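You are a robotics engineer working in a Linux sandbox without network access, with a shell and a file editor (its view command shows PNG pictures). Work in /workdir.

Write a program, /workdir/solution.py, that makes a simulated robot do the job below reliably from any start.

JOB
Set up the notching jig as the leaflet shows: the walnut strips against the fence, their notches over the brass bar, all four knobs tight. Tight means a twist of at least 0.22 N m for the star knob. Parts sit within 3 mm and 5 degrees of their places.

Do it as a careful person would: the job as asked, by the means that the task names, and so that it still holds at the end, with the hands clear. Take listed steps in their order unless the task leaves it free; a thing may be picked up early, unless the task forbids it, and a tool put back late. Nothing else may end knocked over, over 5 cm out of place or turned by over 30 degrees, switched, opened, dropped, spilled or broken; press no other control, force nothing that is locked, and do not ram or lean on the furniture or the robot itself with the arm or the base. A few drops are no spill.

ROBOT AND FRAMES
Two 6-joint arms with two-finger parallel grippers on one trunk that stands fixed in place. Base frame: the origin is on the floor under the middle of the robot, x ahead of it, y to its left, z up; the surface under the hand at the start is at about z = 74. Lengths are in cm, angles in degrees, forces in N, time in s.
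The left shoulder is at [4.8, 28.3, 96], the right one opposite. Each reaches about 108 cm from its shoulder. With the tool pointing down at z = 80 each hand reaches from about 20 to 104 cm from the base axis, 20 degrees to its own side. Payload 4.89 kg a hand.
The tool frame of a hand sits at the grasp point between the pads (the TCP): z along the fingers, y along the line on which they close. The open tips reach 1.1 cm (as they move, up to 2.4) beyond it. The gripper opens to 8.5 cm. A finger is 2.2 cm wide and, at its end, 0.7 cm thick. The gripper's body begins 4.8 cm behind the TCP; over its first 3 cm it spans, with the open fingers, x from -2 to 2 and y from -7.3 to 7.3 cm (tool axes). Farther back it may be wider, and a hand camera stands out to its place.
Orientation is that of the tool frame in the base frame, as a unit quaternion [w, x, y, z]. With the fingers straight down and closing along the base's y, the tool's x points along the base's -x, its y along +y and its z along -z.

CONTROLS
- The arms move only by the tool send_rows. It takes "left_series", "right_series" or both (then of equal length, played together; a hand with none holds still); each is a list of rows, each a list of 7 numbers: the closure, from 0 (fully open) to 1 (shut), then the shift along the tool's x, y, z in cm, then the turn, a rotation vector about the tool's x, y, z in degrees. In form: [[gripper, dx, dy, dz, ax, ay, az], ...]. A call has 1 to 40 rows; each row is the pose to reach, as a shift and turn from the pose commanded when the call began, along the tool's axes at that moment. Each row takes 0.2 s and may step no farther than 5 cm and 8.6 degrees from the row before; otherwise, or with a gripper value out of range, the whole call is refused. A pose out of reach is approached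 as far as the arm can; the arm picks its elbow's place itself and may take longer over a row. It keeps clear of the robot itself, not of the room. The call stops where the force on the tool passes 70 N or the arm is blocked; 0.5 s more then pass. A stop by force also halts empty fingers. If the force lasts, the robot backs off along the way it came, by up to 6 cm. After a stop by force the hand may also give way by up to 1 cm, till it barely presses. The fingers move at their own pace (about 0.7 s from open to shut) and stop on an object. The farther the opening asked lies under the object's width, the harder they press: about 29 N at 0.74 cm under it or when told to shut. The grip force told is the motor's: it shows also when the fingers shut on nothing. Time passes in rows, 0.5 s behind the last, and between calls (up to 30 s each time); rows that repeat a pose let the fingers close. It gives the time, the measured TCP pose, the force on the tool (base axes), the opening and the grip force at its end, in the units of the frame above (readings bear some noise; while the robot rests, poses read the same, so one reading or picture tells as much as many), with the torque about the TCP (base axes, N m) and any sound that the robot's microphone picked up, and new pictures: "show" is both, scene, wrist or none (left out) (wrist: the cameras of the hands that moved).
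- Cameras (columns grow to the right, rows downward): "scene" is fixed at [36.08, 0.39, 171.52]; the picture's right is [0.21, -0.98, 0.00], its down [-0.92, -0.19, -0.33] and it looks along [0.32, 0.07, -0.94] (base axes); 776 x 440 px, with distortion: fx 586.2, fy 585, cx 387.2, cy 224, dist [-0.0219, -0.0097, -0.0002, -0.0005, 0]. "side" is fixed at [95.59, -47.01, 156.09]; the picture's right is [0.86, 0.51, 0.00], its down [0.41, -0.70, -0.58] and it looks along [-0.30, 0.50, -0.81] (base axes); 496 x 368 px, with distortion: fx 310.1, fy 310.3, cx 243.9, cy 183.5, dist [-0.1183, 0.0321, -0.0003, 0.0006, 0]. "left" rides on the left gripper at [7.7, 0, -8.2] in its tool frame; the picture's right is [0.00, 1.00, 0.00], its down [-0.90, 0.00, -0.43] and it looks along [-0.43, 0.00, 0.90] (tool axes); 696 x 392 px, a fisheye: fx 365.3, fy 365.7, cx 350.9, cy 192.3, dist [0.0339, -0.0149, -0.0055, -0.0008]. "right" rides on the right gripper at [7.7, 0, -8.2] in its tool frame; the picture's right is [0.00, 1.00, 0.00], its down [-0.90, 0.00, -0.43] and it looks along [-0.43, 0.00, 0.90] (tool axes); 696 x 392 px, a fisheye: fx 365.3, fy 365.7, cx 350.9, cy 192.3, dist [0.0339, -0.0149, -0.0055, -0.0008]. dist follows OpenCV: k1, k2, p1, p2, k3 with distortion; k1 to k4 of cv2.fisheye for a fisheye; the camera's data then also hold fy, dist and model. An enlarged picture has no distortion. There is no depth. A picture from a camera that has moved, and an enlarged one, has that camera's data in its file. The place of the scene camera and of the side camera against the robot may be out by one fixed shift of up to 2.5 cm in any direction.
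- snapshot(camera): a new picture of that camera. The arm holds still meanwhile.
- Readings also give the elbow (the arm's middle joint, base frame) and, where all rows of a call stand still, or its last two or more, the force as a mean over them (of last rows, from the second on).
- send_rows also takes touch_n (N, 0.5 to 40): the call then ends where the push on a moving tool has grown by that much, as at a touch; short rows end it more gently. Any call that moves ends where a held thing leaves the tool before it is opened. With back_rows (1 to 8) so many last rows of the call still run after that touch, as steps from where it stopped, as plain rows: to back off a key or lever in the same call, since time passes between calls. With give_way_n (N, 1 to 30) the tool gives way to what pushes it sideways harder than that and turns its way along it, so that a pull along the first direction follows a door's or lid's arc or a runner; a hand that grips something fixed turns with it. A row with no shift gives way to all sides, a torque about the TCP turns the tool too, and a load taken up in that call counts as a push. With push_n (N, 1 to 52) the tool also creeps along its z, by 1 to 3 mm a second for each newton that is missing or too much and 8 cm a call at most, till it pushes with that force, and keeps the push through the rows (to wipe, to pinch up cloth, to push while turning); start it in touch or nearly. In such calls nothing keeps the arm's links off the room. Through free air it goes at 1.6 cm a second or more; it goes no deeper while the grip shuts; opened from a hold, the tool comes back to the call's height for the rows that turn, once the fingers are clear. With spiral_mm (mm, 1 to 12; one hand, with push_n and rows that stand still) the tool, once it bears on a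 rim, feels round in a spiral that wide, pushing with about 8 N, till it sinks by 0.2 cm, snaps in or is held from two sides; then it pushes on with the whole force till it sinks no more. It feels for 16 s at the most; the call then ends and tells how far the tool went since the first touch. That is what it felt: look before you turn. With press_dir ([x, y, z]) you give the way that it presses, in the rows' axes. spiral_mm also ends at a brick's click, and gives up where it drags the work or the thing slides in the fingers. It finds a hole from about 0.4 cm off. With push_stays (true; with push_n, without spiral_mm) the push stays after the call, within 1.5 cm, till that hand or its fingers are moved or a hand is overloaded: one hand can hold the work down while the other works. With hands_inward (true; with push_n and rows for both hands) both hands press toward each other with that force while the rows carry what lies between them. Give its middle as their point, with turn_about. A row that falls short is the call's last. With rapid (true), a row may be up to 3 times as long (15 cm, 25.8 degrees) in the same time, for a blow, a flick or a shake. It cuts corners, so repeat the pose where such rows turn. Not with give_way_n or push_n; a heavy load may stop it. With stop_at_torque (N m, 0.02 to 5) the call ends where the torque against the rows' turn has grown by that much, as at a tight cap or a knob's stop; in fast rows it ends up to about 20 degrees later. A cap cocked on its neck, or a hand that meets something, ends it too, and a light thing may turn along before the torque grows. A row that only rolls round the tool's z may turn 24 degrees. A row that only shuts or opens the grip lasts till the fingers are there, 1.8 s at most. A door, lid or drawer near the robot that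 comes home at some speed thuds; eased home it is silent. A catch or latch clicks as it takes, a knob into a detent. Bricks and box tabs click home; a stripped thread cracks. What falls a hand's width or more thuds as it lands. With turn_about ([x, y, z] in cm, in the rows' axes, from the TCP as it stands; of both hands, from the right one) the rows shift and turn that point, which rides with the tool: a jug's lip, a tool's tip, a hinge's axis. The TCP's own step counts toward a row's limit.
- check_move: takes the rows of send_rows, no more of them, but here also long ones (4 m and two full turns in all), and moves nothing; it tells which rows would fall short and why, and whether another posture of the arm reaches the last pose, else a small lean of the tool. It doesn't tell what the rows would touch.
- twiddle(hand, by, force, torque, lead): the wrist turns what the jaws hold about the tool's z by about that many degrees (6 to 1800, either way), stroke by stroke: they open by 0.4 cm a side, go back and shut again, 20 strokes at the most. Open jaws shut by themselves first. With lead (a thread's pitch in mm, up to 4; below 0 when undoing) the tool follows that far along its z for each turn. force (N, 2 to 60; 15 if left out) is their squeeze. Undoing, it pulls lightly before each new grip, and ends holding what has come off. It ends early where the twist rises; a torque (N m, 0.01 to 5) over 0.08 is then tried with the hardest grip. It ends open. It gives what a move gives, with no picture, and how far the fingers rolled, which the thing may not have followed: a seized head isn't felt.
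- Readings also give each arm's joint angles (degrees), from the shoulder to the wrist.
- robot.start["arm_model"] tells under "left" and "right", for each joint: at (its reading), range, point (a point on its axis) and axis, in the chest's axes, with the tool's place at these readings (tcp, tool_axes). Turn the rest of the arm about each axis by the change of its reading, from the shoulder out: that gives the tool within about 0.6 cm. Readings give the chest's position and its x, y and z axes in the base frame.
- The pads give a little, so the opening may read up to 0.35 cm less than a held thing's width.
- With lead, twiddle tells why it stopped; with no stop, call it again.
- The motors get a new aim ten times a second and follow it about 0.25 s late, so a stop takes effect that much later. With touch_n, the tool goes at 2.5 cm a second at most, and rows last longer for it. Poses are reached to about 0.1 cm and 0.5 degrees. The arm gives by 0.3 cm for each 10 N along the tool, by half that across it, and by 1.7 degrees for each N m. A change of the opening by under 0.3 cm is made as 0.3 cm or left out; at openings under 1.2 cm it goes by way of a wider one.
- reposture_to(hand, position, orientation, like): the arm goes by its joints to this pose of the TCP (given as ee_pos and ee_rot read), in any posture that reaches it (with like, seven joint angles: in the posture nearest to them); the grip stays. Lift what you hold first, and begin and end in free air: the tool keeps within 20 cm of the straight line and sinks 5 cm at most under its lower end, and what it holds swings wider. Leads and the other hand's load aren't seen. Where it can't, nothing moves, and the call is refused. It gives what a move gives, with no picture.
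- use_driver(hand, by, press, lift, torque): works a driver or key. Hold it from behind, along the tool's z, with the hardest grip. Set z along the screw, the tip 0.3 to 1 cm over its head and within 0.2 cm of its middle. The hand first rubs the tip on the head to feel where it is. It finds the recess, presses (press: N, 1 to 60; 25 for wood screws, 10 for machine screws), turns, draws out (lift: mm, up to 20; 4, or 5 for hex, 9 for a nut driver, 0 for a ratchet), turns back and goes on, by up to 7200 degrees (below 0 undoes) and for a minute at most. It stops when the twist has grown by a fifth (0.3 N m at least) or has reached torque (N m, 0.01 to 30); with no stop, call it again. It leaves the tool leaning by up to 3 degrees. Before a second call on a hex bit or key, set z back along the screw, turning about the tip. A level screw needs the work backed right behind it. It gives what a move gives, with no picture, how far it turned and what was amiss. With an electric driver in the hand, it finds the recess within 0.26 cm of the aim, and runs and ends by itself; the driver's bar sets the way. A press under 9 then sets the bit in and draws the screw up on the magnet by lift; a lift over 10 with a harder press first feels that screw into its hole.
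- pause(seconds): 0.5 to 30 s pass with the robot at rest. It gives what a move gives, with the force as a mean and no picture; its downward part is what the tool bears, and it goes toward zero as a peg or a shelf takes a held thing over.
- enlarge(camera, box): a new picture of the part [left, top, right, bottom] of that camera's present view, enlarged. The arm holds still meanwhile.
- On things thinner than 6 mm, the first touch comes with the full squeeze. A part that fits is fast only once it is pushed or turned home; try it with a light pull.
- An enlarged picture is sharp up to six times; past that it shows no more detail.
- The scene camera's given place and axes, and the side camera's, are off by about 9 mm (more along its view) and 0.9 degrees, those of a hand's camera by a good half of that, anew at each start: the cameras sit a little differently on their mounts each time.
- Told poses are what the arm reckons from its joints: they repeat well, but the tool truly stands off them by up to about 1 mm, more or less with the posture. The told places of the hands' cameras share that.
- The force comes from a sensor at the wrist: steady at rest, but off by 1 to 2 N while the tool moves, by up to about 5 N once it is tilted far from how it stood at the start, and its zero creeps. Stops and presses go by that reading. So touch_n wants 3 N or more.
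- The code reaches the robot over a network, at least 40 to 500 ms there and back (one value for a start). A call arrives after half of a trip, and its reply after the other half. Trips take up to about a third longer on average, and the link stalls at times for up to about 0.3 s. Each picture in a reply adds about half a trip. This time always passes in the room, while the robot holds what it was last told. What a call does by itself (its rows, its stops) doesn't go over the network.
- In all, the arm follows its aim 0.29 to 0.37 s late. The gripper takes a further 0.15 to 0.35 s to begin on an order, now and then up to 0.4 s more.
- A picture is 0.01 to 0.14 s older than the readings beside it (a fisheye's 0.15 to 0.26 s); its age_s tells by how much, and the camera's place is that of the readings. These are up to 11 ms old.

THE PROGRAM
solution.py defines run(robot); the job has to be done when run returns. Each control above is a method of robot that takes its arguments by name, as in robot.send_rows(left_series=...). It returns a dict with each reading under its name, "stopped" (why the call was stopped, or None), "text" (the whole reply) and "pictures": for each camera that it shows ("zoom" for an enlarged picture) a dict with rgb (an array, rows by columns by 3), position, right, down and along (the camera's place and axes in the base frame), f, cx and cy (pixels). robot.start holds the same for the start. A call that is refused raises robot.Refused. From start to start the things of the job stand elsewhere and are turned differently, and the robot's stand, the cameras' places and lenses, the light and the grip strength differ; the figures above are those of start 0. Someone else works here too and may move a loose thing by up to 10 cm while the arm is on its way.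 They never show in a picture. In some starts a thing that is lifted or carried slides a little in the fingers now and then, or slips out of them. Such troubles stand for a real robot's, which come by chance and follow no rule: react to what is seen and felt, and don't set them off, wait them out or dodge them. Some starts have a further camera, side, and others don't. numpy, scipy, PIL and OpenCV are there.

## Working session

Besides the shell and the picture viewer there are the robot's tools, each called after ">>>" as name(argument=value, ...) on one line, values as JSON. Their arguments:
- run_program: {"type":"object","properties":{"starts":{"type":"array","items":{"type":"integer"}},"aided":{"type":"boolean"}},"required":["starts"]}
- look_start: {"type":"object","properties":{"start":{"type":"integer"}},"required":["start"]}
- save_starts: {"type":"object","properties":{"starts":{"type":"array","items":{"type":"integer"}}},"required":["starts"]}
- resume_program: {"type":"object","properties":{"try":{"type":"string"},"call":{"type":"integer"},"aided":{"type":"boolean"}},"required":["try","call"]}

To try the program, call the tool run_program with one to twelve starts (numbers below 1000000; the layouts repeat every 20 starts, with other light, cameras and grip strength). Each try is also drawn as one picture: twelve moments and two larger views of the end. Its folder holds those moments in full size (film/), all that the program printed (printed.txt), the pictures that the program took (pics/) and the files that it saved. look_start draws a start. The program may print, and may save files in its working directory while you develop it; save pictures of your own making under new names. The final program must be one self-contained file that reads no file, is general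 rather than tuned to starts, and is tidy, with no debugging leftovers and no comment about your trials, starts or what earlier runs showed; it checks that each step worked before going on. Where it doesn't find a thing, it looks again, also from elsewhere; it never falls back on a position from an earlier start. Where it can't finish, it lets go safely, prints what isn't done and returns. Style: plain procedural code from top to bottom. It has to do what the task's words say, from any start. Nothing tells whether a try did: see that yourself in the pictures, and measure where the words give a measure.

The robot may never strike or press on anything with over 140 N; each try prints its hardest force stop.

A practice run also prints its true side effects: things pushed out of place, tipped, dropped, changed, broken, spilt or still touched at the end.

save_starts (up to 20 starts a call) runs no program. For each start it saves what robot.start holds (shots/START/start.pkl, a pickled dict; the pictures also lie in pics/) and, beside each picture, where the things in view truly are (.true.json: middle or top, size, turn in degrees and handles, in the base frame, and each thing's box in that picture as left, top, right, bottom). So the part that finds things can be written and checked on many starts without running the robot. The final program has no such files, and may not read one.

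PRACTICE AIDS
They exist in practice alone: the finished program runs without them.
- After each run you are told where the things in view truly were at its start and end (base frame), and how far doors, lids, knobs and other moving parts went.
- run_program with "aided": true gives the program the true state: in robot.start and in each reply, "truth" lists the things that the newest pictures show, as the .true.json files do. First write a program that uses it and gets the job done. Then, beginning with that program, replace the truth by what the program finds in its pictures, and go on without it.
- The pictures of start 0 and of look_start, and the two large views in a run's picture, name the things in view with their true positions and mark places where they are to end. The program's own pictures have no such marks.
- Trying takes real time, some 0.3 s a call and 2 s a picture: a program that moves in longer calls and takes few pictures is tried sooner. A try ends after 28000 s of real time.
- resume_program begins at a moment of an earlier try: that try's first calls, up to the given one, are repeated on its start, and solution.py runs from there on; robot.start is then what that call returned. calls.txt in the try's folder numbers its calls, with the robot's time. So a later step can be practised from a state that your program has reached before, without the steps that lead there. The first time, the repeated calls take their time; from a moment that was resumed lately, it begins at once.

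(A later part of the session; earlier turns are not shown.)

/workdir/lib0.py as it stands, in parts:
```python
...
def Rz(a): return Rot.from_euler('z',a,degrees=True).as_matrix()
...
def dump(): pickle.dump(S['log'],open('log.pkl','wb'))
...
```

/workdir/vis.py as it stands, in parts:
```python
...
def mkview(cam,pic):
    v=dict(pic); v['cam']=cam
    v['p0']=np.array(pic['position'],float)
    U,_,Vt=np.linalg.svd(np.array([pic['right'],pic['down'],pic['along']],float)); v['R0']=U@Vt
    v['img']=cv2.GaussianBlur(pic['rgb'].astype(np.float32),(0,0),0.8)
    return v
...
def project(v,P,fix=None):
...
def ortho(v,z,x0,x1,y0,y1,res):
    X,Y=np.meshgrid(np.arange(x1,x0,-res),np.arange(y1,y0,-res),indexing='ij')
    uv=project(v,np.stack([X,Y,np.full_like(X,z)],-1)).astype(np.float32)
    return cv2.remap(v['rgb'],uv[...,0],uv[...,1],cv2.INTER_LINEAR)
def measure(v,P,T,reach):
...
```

View /tmp/o.png

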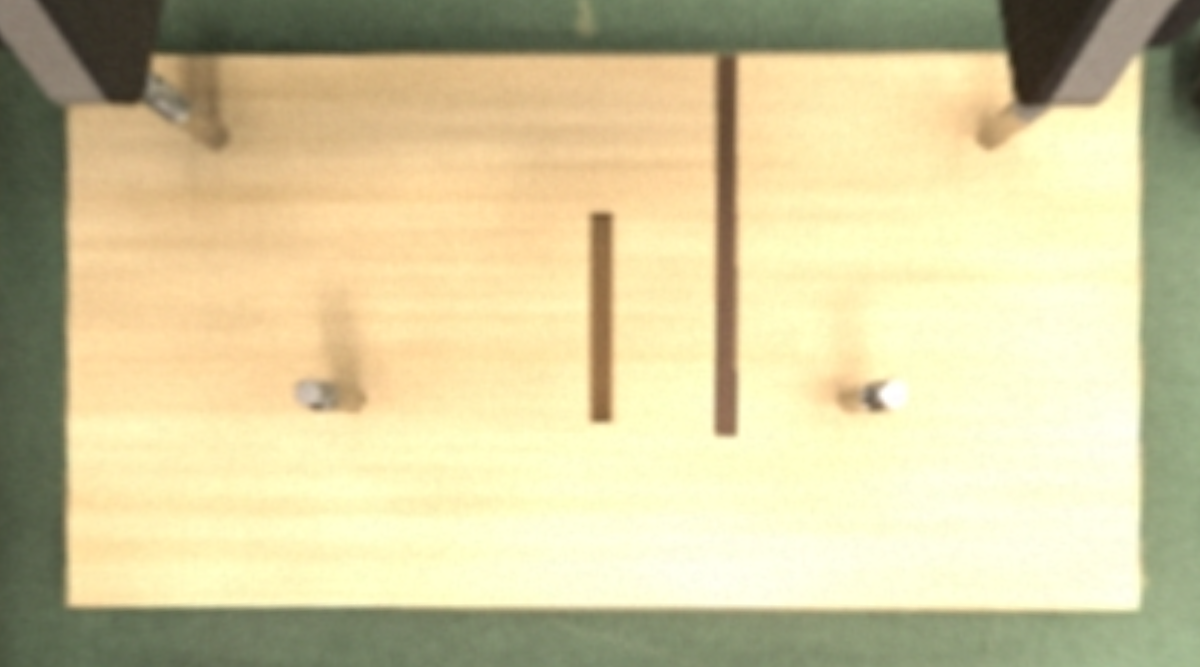

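```bash
cd /workdir; cat > tools/o2.py <<'EOF'
import sys; sys.path.insert(0,'.')
import pickle; from vis import *
np.set_printoptions(precision=3,suppress=True,linewidth=150)
L=pickle.load(open('runs/005_start0/log.pkl','rb'))
for h in ('left','right'):
    D=[(mkview(c,p),ps) for t,c,p,ps in L if c==h and 'dist' in p]
    A=np.vstack([np.hstack([ps[1],np.eye(3)]) for v,ps in D]); b=np.concatenate([v['p0']-ps[0] for v,ps in D])
    x=np.linalg.lstsq(A,b,rcond=None)[0]; print(h,x); 
    M0=Rot.from_matrix([v['R0']@ps[1] for v,ps in D]).mean()
    print(M0.as_matrix())
    for (v,ps),r in zip(D,(b-A@x).reshape(-1,3)):
        print(ps[0],r, Rot.from_matrix(v['R0'].T@M0.as_matrix()@ps[1].T).as_rotvec(degrees=True))
EOF
python3 tools/o2.py
```

```text
left [ 7.689  0.005 -8.16   0.044  0.03  -0.04 ]
[[ 0.     1.     0.001]
 [-0.903  0.    -0.43 ]
 [-0.43  -0.001  0.903]]
[70.9   2.89 96.91] [ 0.004  0.01  -0.028] [-0.048  0.025  0.038]
[66.09  2.86 90.86] [-0.009  0.053 -0.024] [-0.031  0.006 -0.   ]
[69.39  2.78 95.19] [ 0.039 -0.004  0.01 ] [-0.037  0.151 -0.053]
[70.2  -0.87 88.77] [ 0.011 -0.001  0.009] [-0.07   0.061 -0.026]
[61.69  2.8  88.04] [ 0.016  0.004 -0.009] [-0.012 -0.003  0.035]
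[69.51  3.03 95.14] [ 0.032 -0.011  0.01 ] [-0.063  0.127 -0.011]
[70.14  6.57 88.86] [ 0.005 -0.013  0.035] [-0.047  0.092  0.013]
[70.33  2.92 85.4 ] [-0.001 -0.02   0.022] [-0.042  0.056 -0.043]
[56.67  3.14 94.49] [ 0.004 -0.003 -0.002] [ 0.015  0.053 -0.066]
[51.88 -2.06 91.51] [-0.02   0.003 -0.014] [ 0.022  0.033 -0.04 ]
[51.83  8.46 91.45] [-0.009 -0.003  0.014] [-0.121 -0.027 -0.031]
[52.54 25.82 84.65] [0.003 0.016 0.   ] [ 0.006  0.083 -0.064]
[49.01 24.05 83.65] [ 0.024 -0.004  0.007] [0.028 0.053 0.077]
[48.96 27.5  83.77] [-0.02   0.022 -0.014] [-0.074 -0.037  0.151]
[71.05 29.08 95.53] [-0.037 -0.001 -0.019] [ 0.004 -0.067 -0.006]
[67.45 23.32 90.46] [-0.017 -0.015 -0.011] [-0.039  0.049 -0.043]
[67.51 34.7  90.39] [-0.025 -0.033  0.013] [-0.091  0.036  0.086]
right [ 7.682  0.001 -8.159 -0.063 -0.152 -0.117]
[[-0.     1.     0.001]
 [-0.903  0.    -0.43 ]
 [-0.43  -0.001  0.903]]
[70.87  2.92 97.17] [ 0.005 -0.042 -0.   ] [ 0.06  -0.024  0.003]
[66.03  2.75 90.83] [ 0.008  0.026 -0.007] [-0.052  0.044 -0.062]
[69.48  2.74 95.19] [ 0.001 -0.015 -0.012] [-0.035  0.1    0.031]
[70.11 -0.9  88.81] [ 0.033 -0.022  0.005] [-0.015  0.239  0.054]
[61.73  2.92 88.12] [ 0.005 -0.014  0.004] [-0.071 -0.022  0.041]
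[69.47  2.93 95.16] [0.019 0.014 0.003] [-0.073  0.073  0.02 ]
[70.17  6.57 88.77] [-0.009 -0.019 -0.001] [-0.109  0.071 -0.006]
[70.29  2.83 85.46] [ 0.034 -0.002  0.02 ] [-0.036  0.06  -0.043]
[ 64.3  -24.38  85.53] [0.005 0.008 0.009] [ 0.012  0.002 -0.074]
[ 60.54 -26.65  85.62] [-0.012  0.033 -0.022] [ 0.018  0.16  -0.051]
[ 60.52 -22.17  85.51] [-0.043 -0.009 -0.007] [-0.04  -0.053  0.085]
[ 56.76 -21.51  84.07] [0.012 0.016 0.014] [-0.075  0.032  0.005]
[ 74.18 -22.5   85.7 ] [-0.015  0.003  0.017] [-0.078 -0.029 -0.089]
[ 70.3  -24.76  85.48] [-0.026  0.015  0.004] [-0.047  0.015 -0.02 ]
[ 70.32 -20.23  85.58] [-0.008 -0.004 -0.007] [-0.116  0.083  0.043]
[ 65.16 -22.55  83.6 ] [-0.008  0.011 -0.018] [-0.063  0.108 -0.01 ]
```

```bash
cd /workdir; cat > tools/geo.py <<'EOF'
import sys; sys.path.insert(0,'.')
import pickle; from vis import *
np.set_printoptions(precision=3,suppress=True,linewidth=170)
L=pickle.load(open('runs/005_start0/log.pkl','rb'))
def seg(a,b,n):
    a,b=np.array(a,float),np.array(b,float); t=np.linspace(0.06,0.94,n)[:,None]
    return a+t*(b-a),np.tile((b-a)/np.linalg.norm(b-a),(n,1))
def rect(x0,x1,y0,y1,z,nx,ny,skip=()):
    s=[seg((x0,y0,z),(x1,y0,z),nx),seg((x0,y1,z),(x1,y1,z),nx),seg((x0,y0,z),(x0,y1,z),ny),seg((x1,y0,z),(x1,y1,z),ny)]
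    return [q for i,q in enumerate(s) if i not in skip]
def circ(x,y,z,r,n=16):
    a=np.arange(n)*2*np.pi/n
    return [(np.stack([x+r*np.cos(a),y+r*np.sin(a),np.full(n,z)],1),np.stack([-np.sin(a),np.cos(a),0*a],1))]
def cat(l): return np.vstack([a for a,b in l]),np.vstack([b for a,b in l])
def solve(views,model,x,reaches,fixof=None,draw=None):
    for reach in reaches:
        M=[]
        for v in views:
            P,T=model(x,v); 
            old=FIX[v['cam']]
            if fixof: FIX[v['cam']]=fixof(x,v)
            M.append(measure(v,P,T,reach)); FIX[v['cam']]=old
        def res(x):
            return np.concatenate([(((project(v,model(x,v)[0],fixof(x,v) if fixof else None)-u)*n).sum(1))[ok] for v,(u,n,ok) in zip(views,M)])
        s=least_squares(res,x,loss='cauchy',f_scale=max(0.4,reach/6),max_nfev=15); x=s.x
    print('median res',np.median(np.abs(s.fun)),len(s.fun))
    if draw:
        ims=[]
        for v,(u,n,ok) in zip(views,M):
            im=v['rgb'].copy(); q=project(v,model(x,v)[0],fixof(x,v) if fixof else None)
            for a,b,o in zip(q,u,ok):
                if np.abs(a).max()<5000: cv2.circle(im,tuple(int(t) for t in np.round(a)),1,(0,0,255) if o and np.linalg.norm(a-b)<1 else (255,0,0),-1)
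            ims.append(im)
        cv2.imwrite(draw,np.hstack(ims[:3])[...,::-1])
    return x
if __name__=='__main__':
  out={}
  for kind in ('zoom','fish'):
   for h in ('left','right'):
    views=[mkview(c,p) for t,c,p,ps in L if c==h and t=='board' and ('dist' in p)==(kind=='fish')]
    def model(x,v):
        g=x[10:]
        P,T=cat(rect(-g[0],g[0],-g[1],g[1],0,14,24)+rect(g[2],g[3],g[4]-g[5],g[4]+g[5],0,12,3)+rect(g[6],7.8,g[7]-g[8],g[7]+g[8],0,16,3,skip=(3,)))
        R=Rz(x[9]); return P@R.T+x[6:9],T@R.T
    x=np.array([0,0,0,0,0,0,69.5,2.85,75.8,0,8,15.5,-2.6,3.5,0,.32,-3,-3.6,.3])
    g0=x[10:].copy()
    x[:10]=solve(views,lambda y,v:model(np.r_[y,g0],v),x[:10],[25,15,8],lambda x,v:x[:6])
    x=solve(views,model,x,[8,4,3,3],lambda x,v:x[:6])
    print(kind,h,x[:6],x[6:10],x[10:]); out[kind,h]=x
  pickle.dump(out,open('/tmp/cal0.pkl','wb'))
EOF
time python3 tools/geo.py
```

```text
median res 0.30830651460282027 989
median res 0.18561712721094206 992
zoom left [-0.258 -0.092  0.68   0.052 -0.422  0.136] [69.52   2.868 75.963  0.1  ] [ 8.031 15.542 -2.662  3.444  0.014  0.333 -3.048 -3.603  0.317]
median res 0.3280291613291877 1009
median res 0.2535134417089795 1006
zoom right [ 0.072 -0.285 -0.443 -0.341 -0.06   0.524] [69.411  2.705 75.906  0.111] [ 8.003 15.494 -2.651  3.433  0.011  0.331 -3.042 -3.597  0.316]
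median res 0.29542739192965095 1061
median res 0.1957099776046713 1061
fish left [-0.301 -0.066  0.683  0.095 -0.571  0.224] [69.521  2.866 76.019  0.191] [ 8.029 15.53  -2.656  3.426 -0.     0.325 -3.022 -3.607  0.306]
median res 0.18081663994462208 1070
median res 0.15213553265570637 1068
fish right [ 0.086 -0.263 -0.47  -0.299 -0.13   0.498] [69.418  2.722 75.906  0.081] [ 8.019 15.523 -2.656  3.429  0.     0.321 -3.036 -3.609  0.311]
real	0m4.882s
user	0m9.227s
sys	0m0.156s
```

```bash
cd /workdir; cat > tools/geo2.py <<'EOF'
import sys; sys.path.insert(0,'.'); sys.path.insert(0,'tools')
from geo import *
cal=pickle.load(open('/tmp/cal0.pkl','rb'))
Wd={'left':np.array([.044,.03,-.04]),'right':np.array([-.063,-.152,-.117])}
for h in Wd: FIX[h]=cal['zoom',h][:6]
def V(tag,h=None):
    o=[mkview(c,p) for t,c,p,ps in L if t==tag and 'dist' not in p and c in Wd and h in (None,c)]
    for v in o: v['p0']=v['p0']-Wd[v['cam']]
    return o
def cyl(v,c,r,z0,z1,n=8):
    d=eye(v)[0][:2]-c[:2]; d/=np.linalg.norm(d); s=np.array([-d[1],d[0]])*r
    return [seg((*(c[:2]+k*s),z0),(*(c[:2]+k*s),z1),n) for k in(-1,1)]
if __name__=='__main__':
  for sx,sy in((5.5,11.7),(5.5,-11.7),(-2,7.6),(-2,-7.6)):
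    m=lambda x,v: cat(cyl(v,x[:2],x[2],76.2,80.3,14))
    x=solve(V('board'),m,np.array([69.475+sx,2.85+sy,.4]),[6,4,3,3]); print('stud',Rz(-0.1)[:2,:2]@(x[:2]-[69.475,2.85]),x[2])
  def m(x,v):
    g=x[4:]; P,T=cat(rect(-g[0],g[0],-g[1],g[1],0,6,30)+circ(g[2],g[3],0,g[6])+circ(g[4],g[5],0,g[6])); R=Rz(x[3]); return P@R.T+x[:3],T@R.T
  x=solve(V('fence'),m,np.array([54.9,3.2,77.2,-3,2.1,15,0,11.7,0,-11.7,.45]),[8,5,3,3],draw='/tmp/a.png'); print('fence',x)
  def m(x,v):
    g=x[4:]; P,T=cat(rect(-g[0],g[0],-g[1],g[1],0,6,16)+circ(g[2],g[3],0,g[4])); R=Rz(x[3]); return P@R.T+x[:3],T@R.T
  x=solve(V('arm'),m,np.array([61.8,-24.4,77.2,-147,1.2,4.7,0,-0.4,.45]),[20,8,5,3,3],draw='/tmp/b.png'); print('arm',x)
  def m(x,v):
    g=x[4:]; P,T=cat(rect(-g[0],g[0],-g[1],g[1],0,4,16)); R=Rz(x[3]); return P@R.T+x[:3],T@R.T
  x=solve(V('bar'),m,np.array([48.7,25.8,75.7,139,.3,3]),[8,5,3,3],draw='/tmp/c.png'); print('bar',x)
  m=lambda x,v: cat(circ(x[0],x[1],x[2],x[3],24))
  x=solve(V('knob'),m,np.array([71.6,-22.5,76.4,.45]),[12,5,3,3],draw='/tmp/d.png'); print('knob',x)
  v=V('knob')[0]; cv2.imwrite('/tmp/e.png',ortho(v,x[2],x[0]-2.5,x[0]+2.5,x[1]-2.5,x[1]+2.5,.01)[...,::-1])
  def m(x,v):
    P,T=cat(rect(-x[4],x[4],-x[5],x[5],0,20,3)); R=Rz(x[3]); return P@R.T+x[:3],T@R.T
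  for y in (23.4,27,30.6,34.2):
    x=solve(V('rack'),m,np.array([69.5,y,76.7,0,10.8,.35]),[4,3,3],draw='/tmp/f.png'); print('strip',x)
  def m(x,v):
    P,T=cat(rect(-x[4],x[4],-x[5],x[5],0,20,13)); R=Rz(x[3]); return P@R.T+x[:3],T@R.T
  x=solve(V('rack'),m,np.array([69.5,28.8,75.2,0,12,7]),[15,8,4,3,3]); print('rack',x)
  cv2.imwrite('/tmp/m.png',cv2.resize(np.vstack([cv2.imread(f'/tmp/{k}.png') for k in 'bcd']),None,fx=.75,fy=.75,interpolation=cv2.INTER_AREA))
EOF
time python3 tools/geo2.py | grep -v median
```

```text
stud [ 5.729 11.564] 0.3653181193730464
stud [  5.648 -11.645] 0.24631247041418536
stud [-2.     7.237] 0.39315345115049943
stud [-2.071 -7.242] 0.3180992482284235
fence [ 54.882   3.106  77.229  -3.213   2.112  15.036  -0.073  11.914  -0.    -11.234   0.43 ]
arm [  61.721  -24.389   77.202 -147.062    1.196    4.632    0.006   -0.44     0.449]
bar [ 48.701  25.804  75.659 139.535   0.244   2.967]
knob [ 71.573 -22.561  76.397   0.497]
strip [69.501 23.297 76.712  0.095 10.82   0.345]
strip [69.465 26.906 76.701  0.115 10.789  0.346]
strip [69.502 30.514 76.691  0.138 10.836  0.351]
strip [69.476 34.133 76.69   0.156 10.815  0.339]
rack [69.565 28.703 74.809  0.101 12.249  6.893]
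real	0m2.453s
user	0m2.506s
sys	0m0.152s
```

View /tmp/m.png

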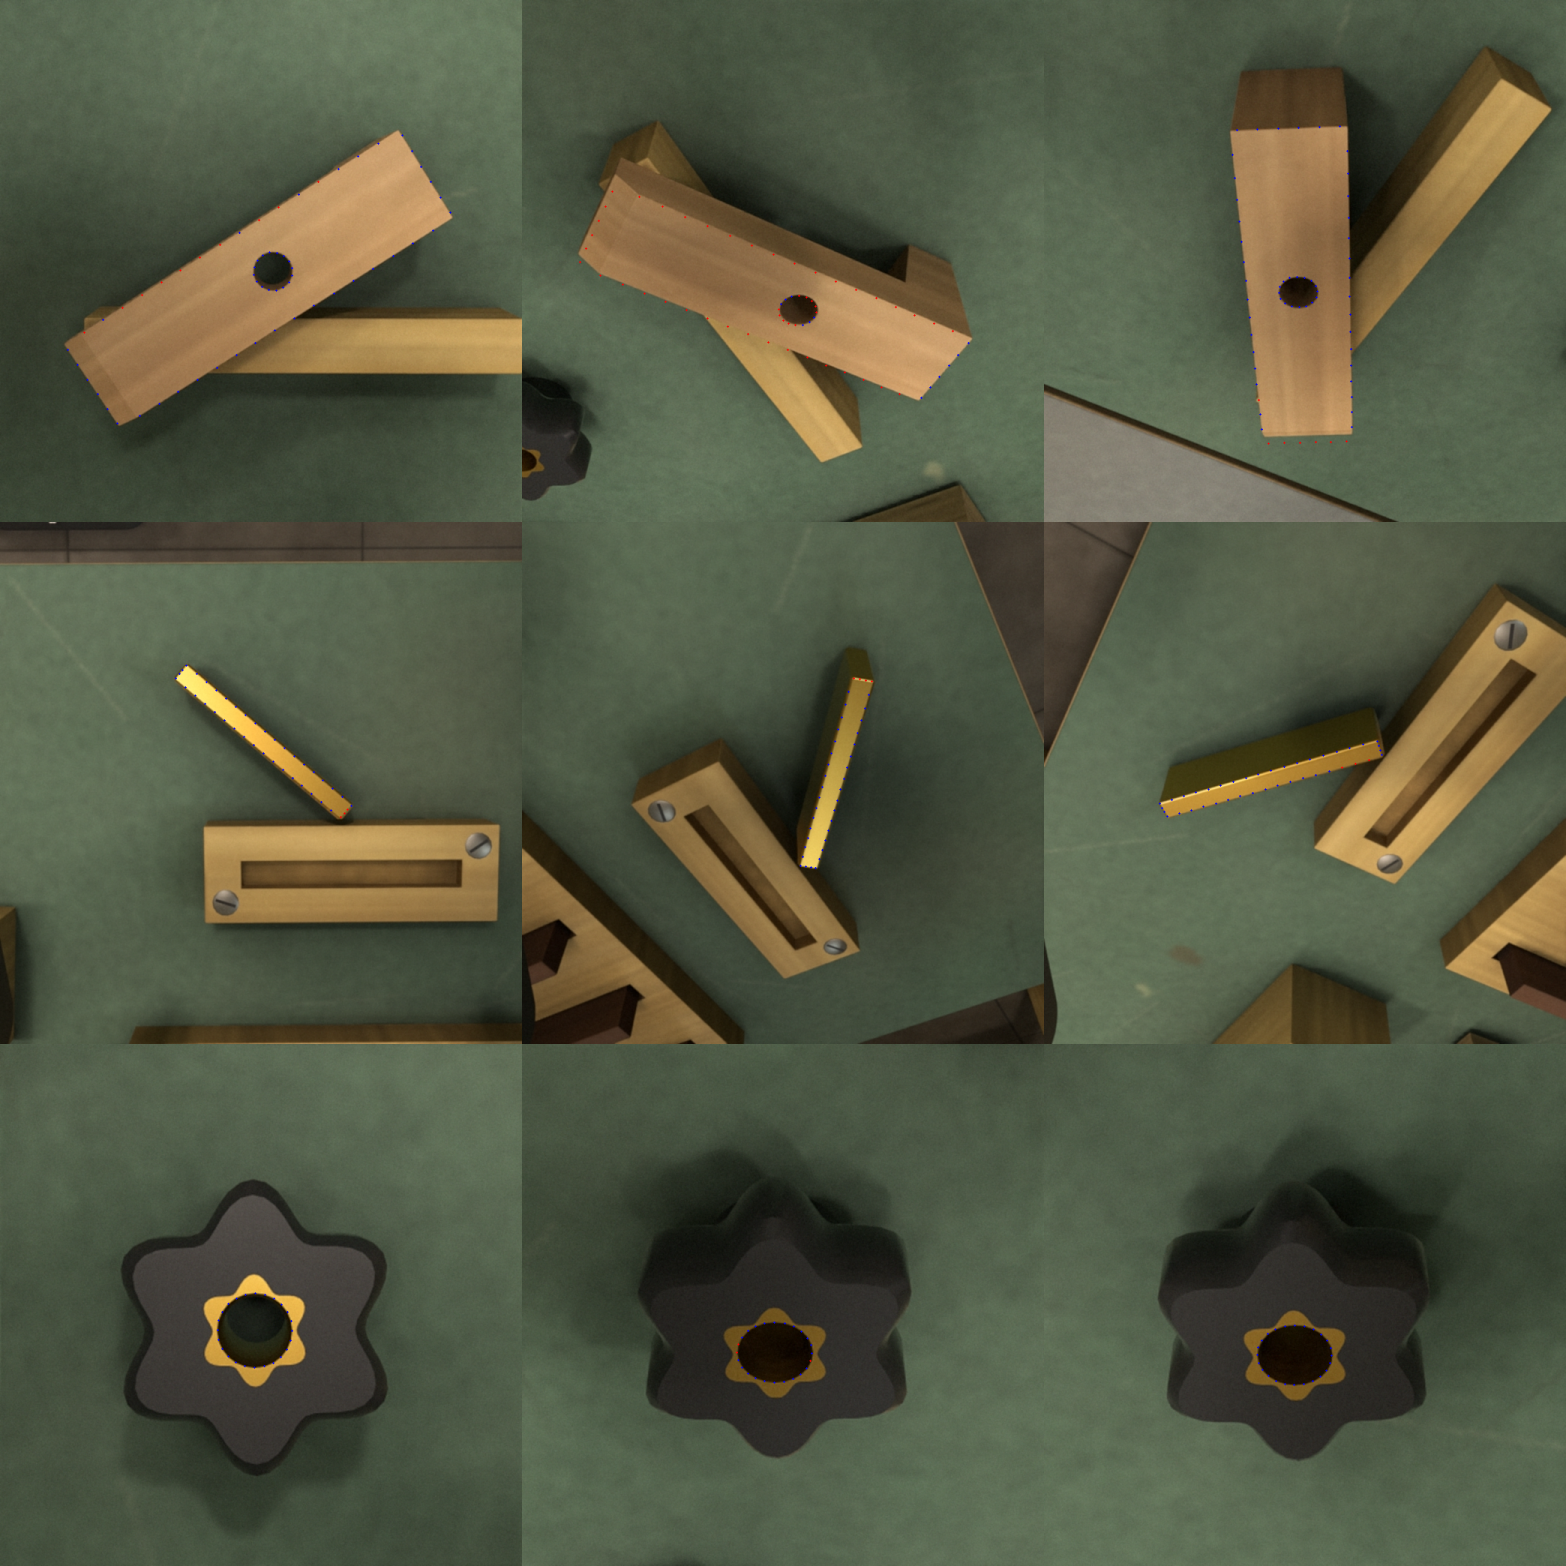

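View /tmp/e.png

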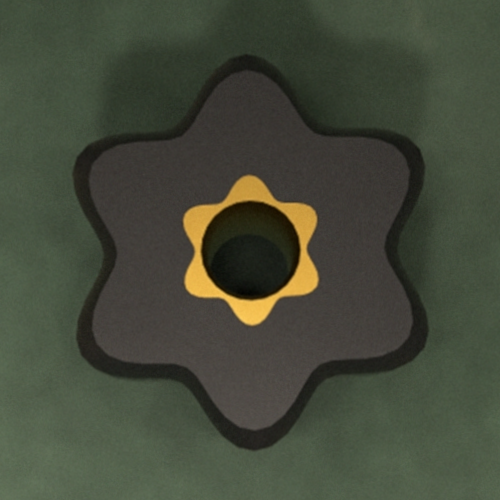

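```bash
cd /workdir; cat > tools/geo3.py <<'EOF'
import sys; sys.path.insert(0,'.'); sys.path.insert(0,'tools')
from geo2 import *
rows=[]
vs=V('board')
def grid(im):
    im=im.copy(); h=im.shape[0]//2; im[h,::4]=(255,0,0); im[::4,h]=(255,0,0); return im
for sx,sy in((5.6,12),(5.6,-12),(-2,7.2),(-2,-7.2)):
    x,y=69.475+sx,2.85+sy
    rows.append(np.hstack([grid(ortho(vs[i],80.6,x-1,x+1,y-1,y+1,.01)[:200,:200]) for i in (0,1,2,5,8,9)]))
r=[]
for s in (12,-12):
    x,y,_=np.array([54.882,3.106,0])+Rz(-3.213)@[0,s,0]
    r+=[grid(ortho(v,77.2,x-1,x+1,y-1,y+1,.01)[:200,:200]) for v in V('fence')]
rows.append(np.hstack(r))
cv2.imwrite('/tmp/m.png',np.vstack(rows)[...,::-1])
EOF
python3 tools/geo3.py
```

```text
(no output)
```

View /tmp/m.png

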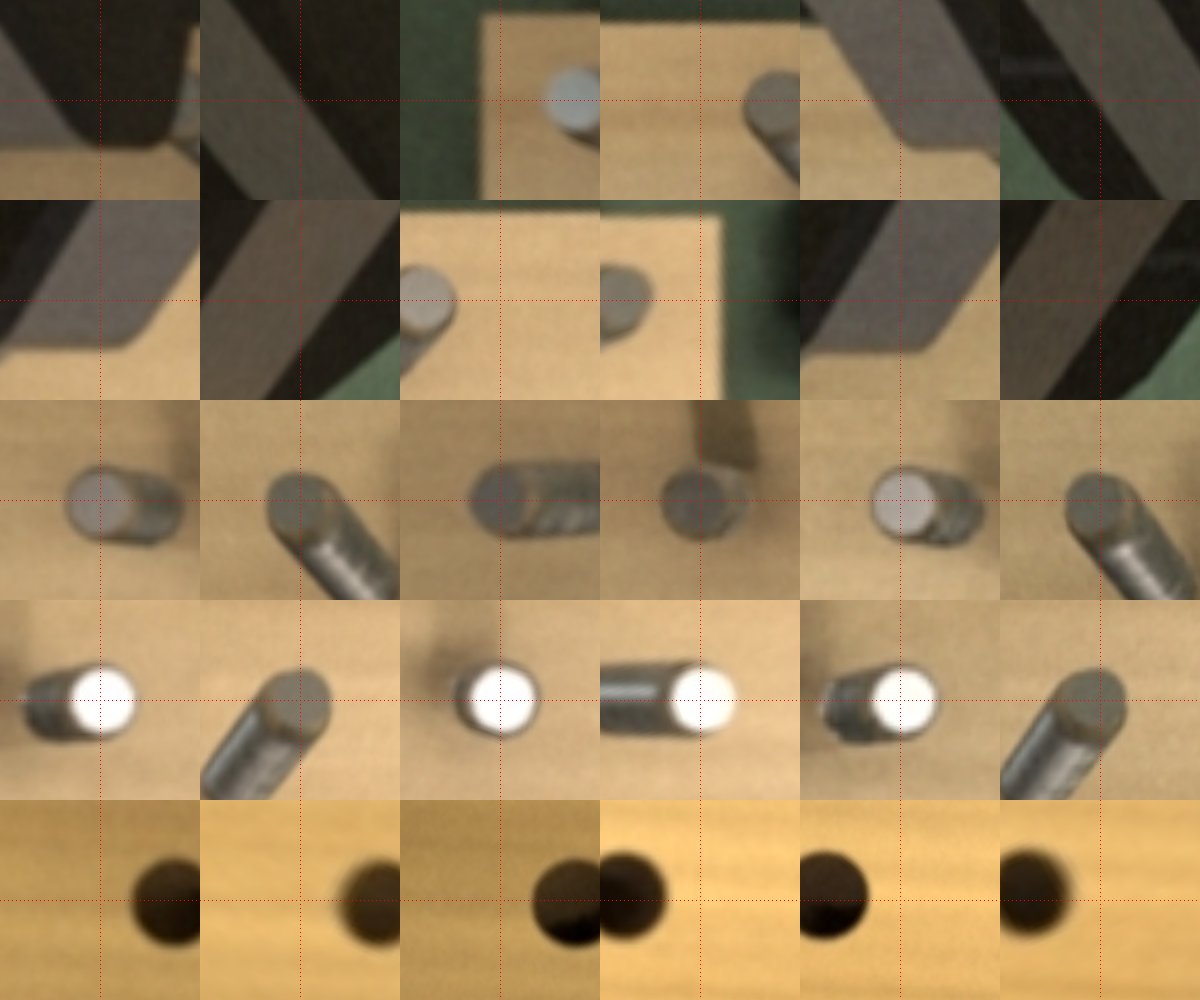

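```bash
cd /workdir; cat > tools/geo3.py <<'EOF'
import sys; sys.path.insert(0,'.'); sys.path.insert(0,'tools')
from geo2 import *
import json
for sx,sy in((5.6,11.2),(5.6,-11.2),(-2,7.2),(-2,-7.2)):
    m=lambda x,v: cat(cyl(v,x[:2],x[2],79.0,80.3,8)+circ(x[0],x[1],x[3],x[4]))
    x=solve(V('board'),m,np.array([69.475+sx,2.85+sy,.38,80.6,.31]),[3,2,2]); print('stud',Rz(-0.1)[:2,:2]@(x[:2]-[69.475,2.85]),x[2:])
def m(x,v):
    g=x[4:]; P,T=cat(rect(-g[0],g[0],-g[1],g[1],0,6,30)+circ(g[2],g[3],0,g[6])+circ(g[4],g[5],0,g[6])); R=Rz(x[3]); return P@R.T+x[:3],T@R.T
x=solve(V('fence'),m,np.array([54.9,3.1,77.2,-3.2,2.1,15,0,11.2,0,-11.2,.45]),[5,3,3]); print('fence',x)
ims=[]
for s in range(10):
    st=pickle.load(open(f'shots/{s}/start.pkl','rb'))
    b=[t for t in json.load(open(f'shots/{s}/pics/000_scene.true.json'))['things'] if t['name'].startswith('notch')][0]['centre']
    v=mkview('scene',st['pictures']['scene'])
    im=ortho(v,76,b[0]-10,b[0]+25,b[1]-20,b[1]+20,.13)[:269,:307]
    ims.append(im)
cv2.imwrite('/tmp/m.png',np.vstack([np.hstack(ims[:5]),np.hstack(ims[5:])])[...,::-1])
EOF
python3 tools/geo3.py | grep -v median
```

```text
stud [ 5.605 11.233] [ 0.396 80.616  0.298]
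stud [  5.592 -11.175] [ 0.401 80.663  0.308]
stud [-2.004  7.241] [ 0.397 80.597  0.297]
stud [-2.008 -7.192] [ 0.393 80.625  0.298]
fence [ 54.887   3.106  77.211  -3.216   2.114  15.039   0.007  11.239  -0.    -11.236   0.432]
```

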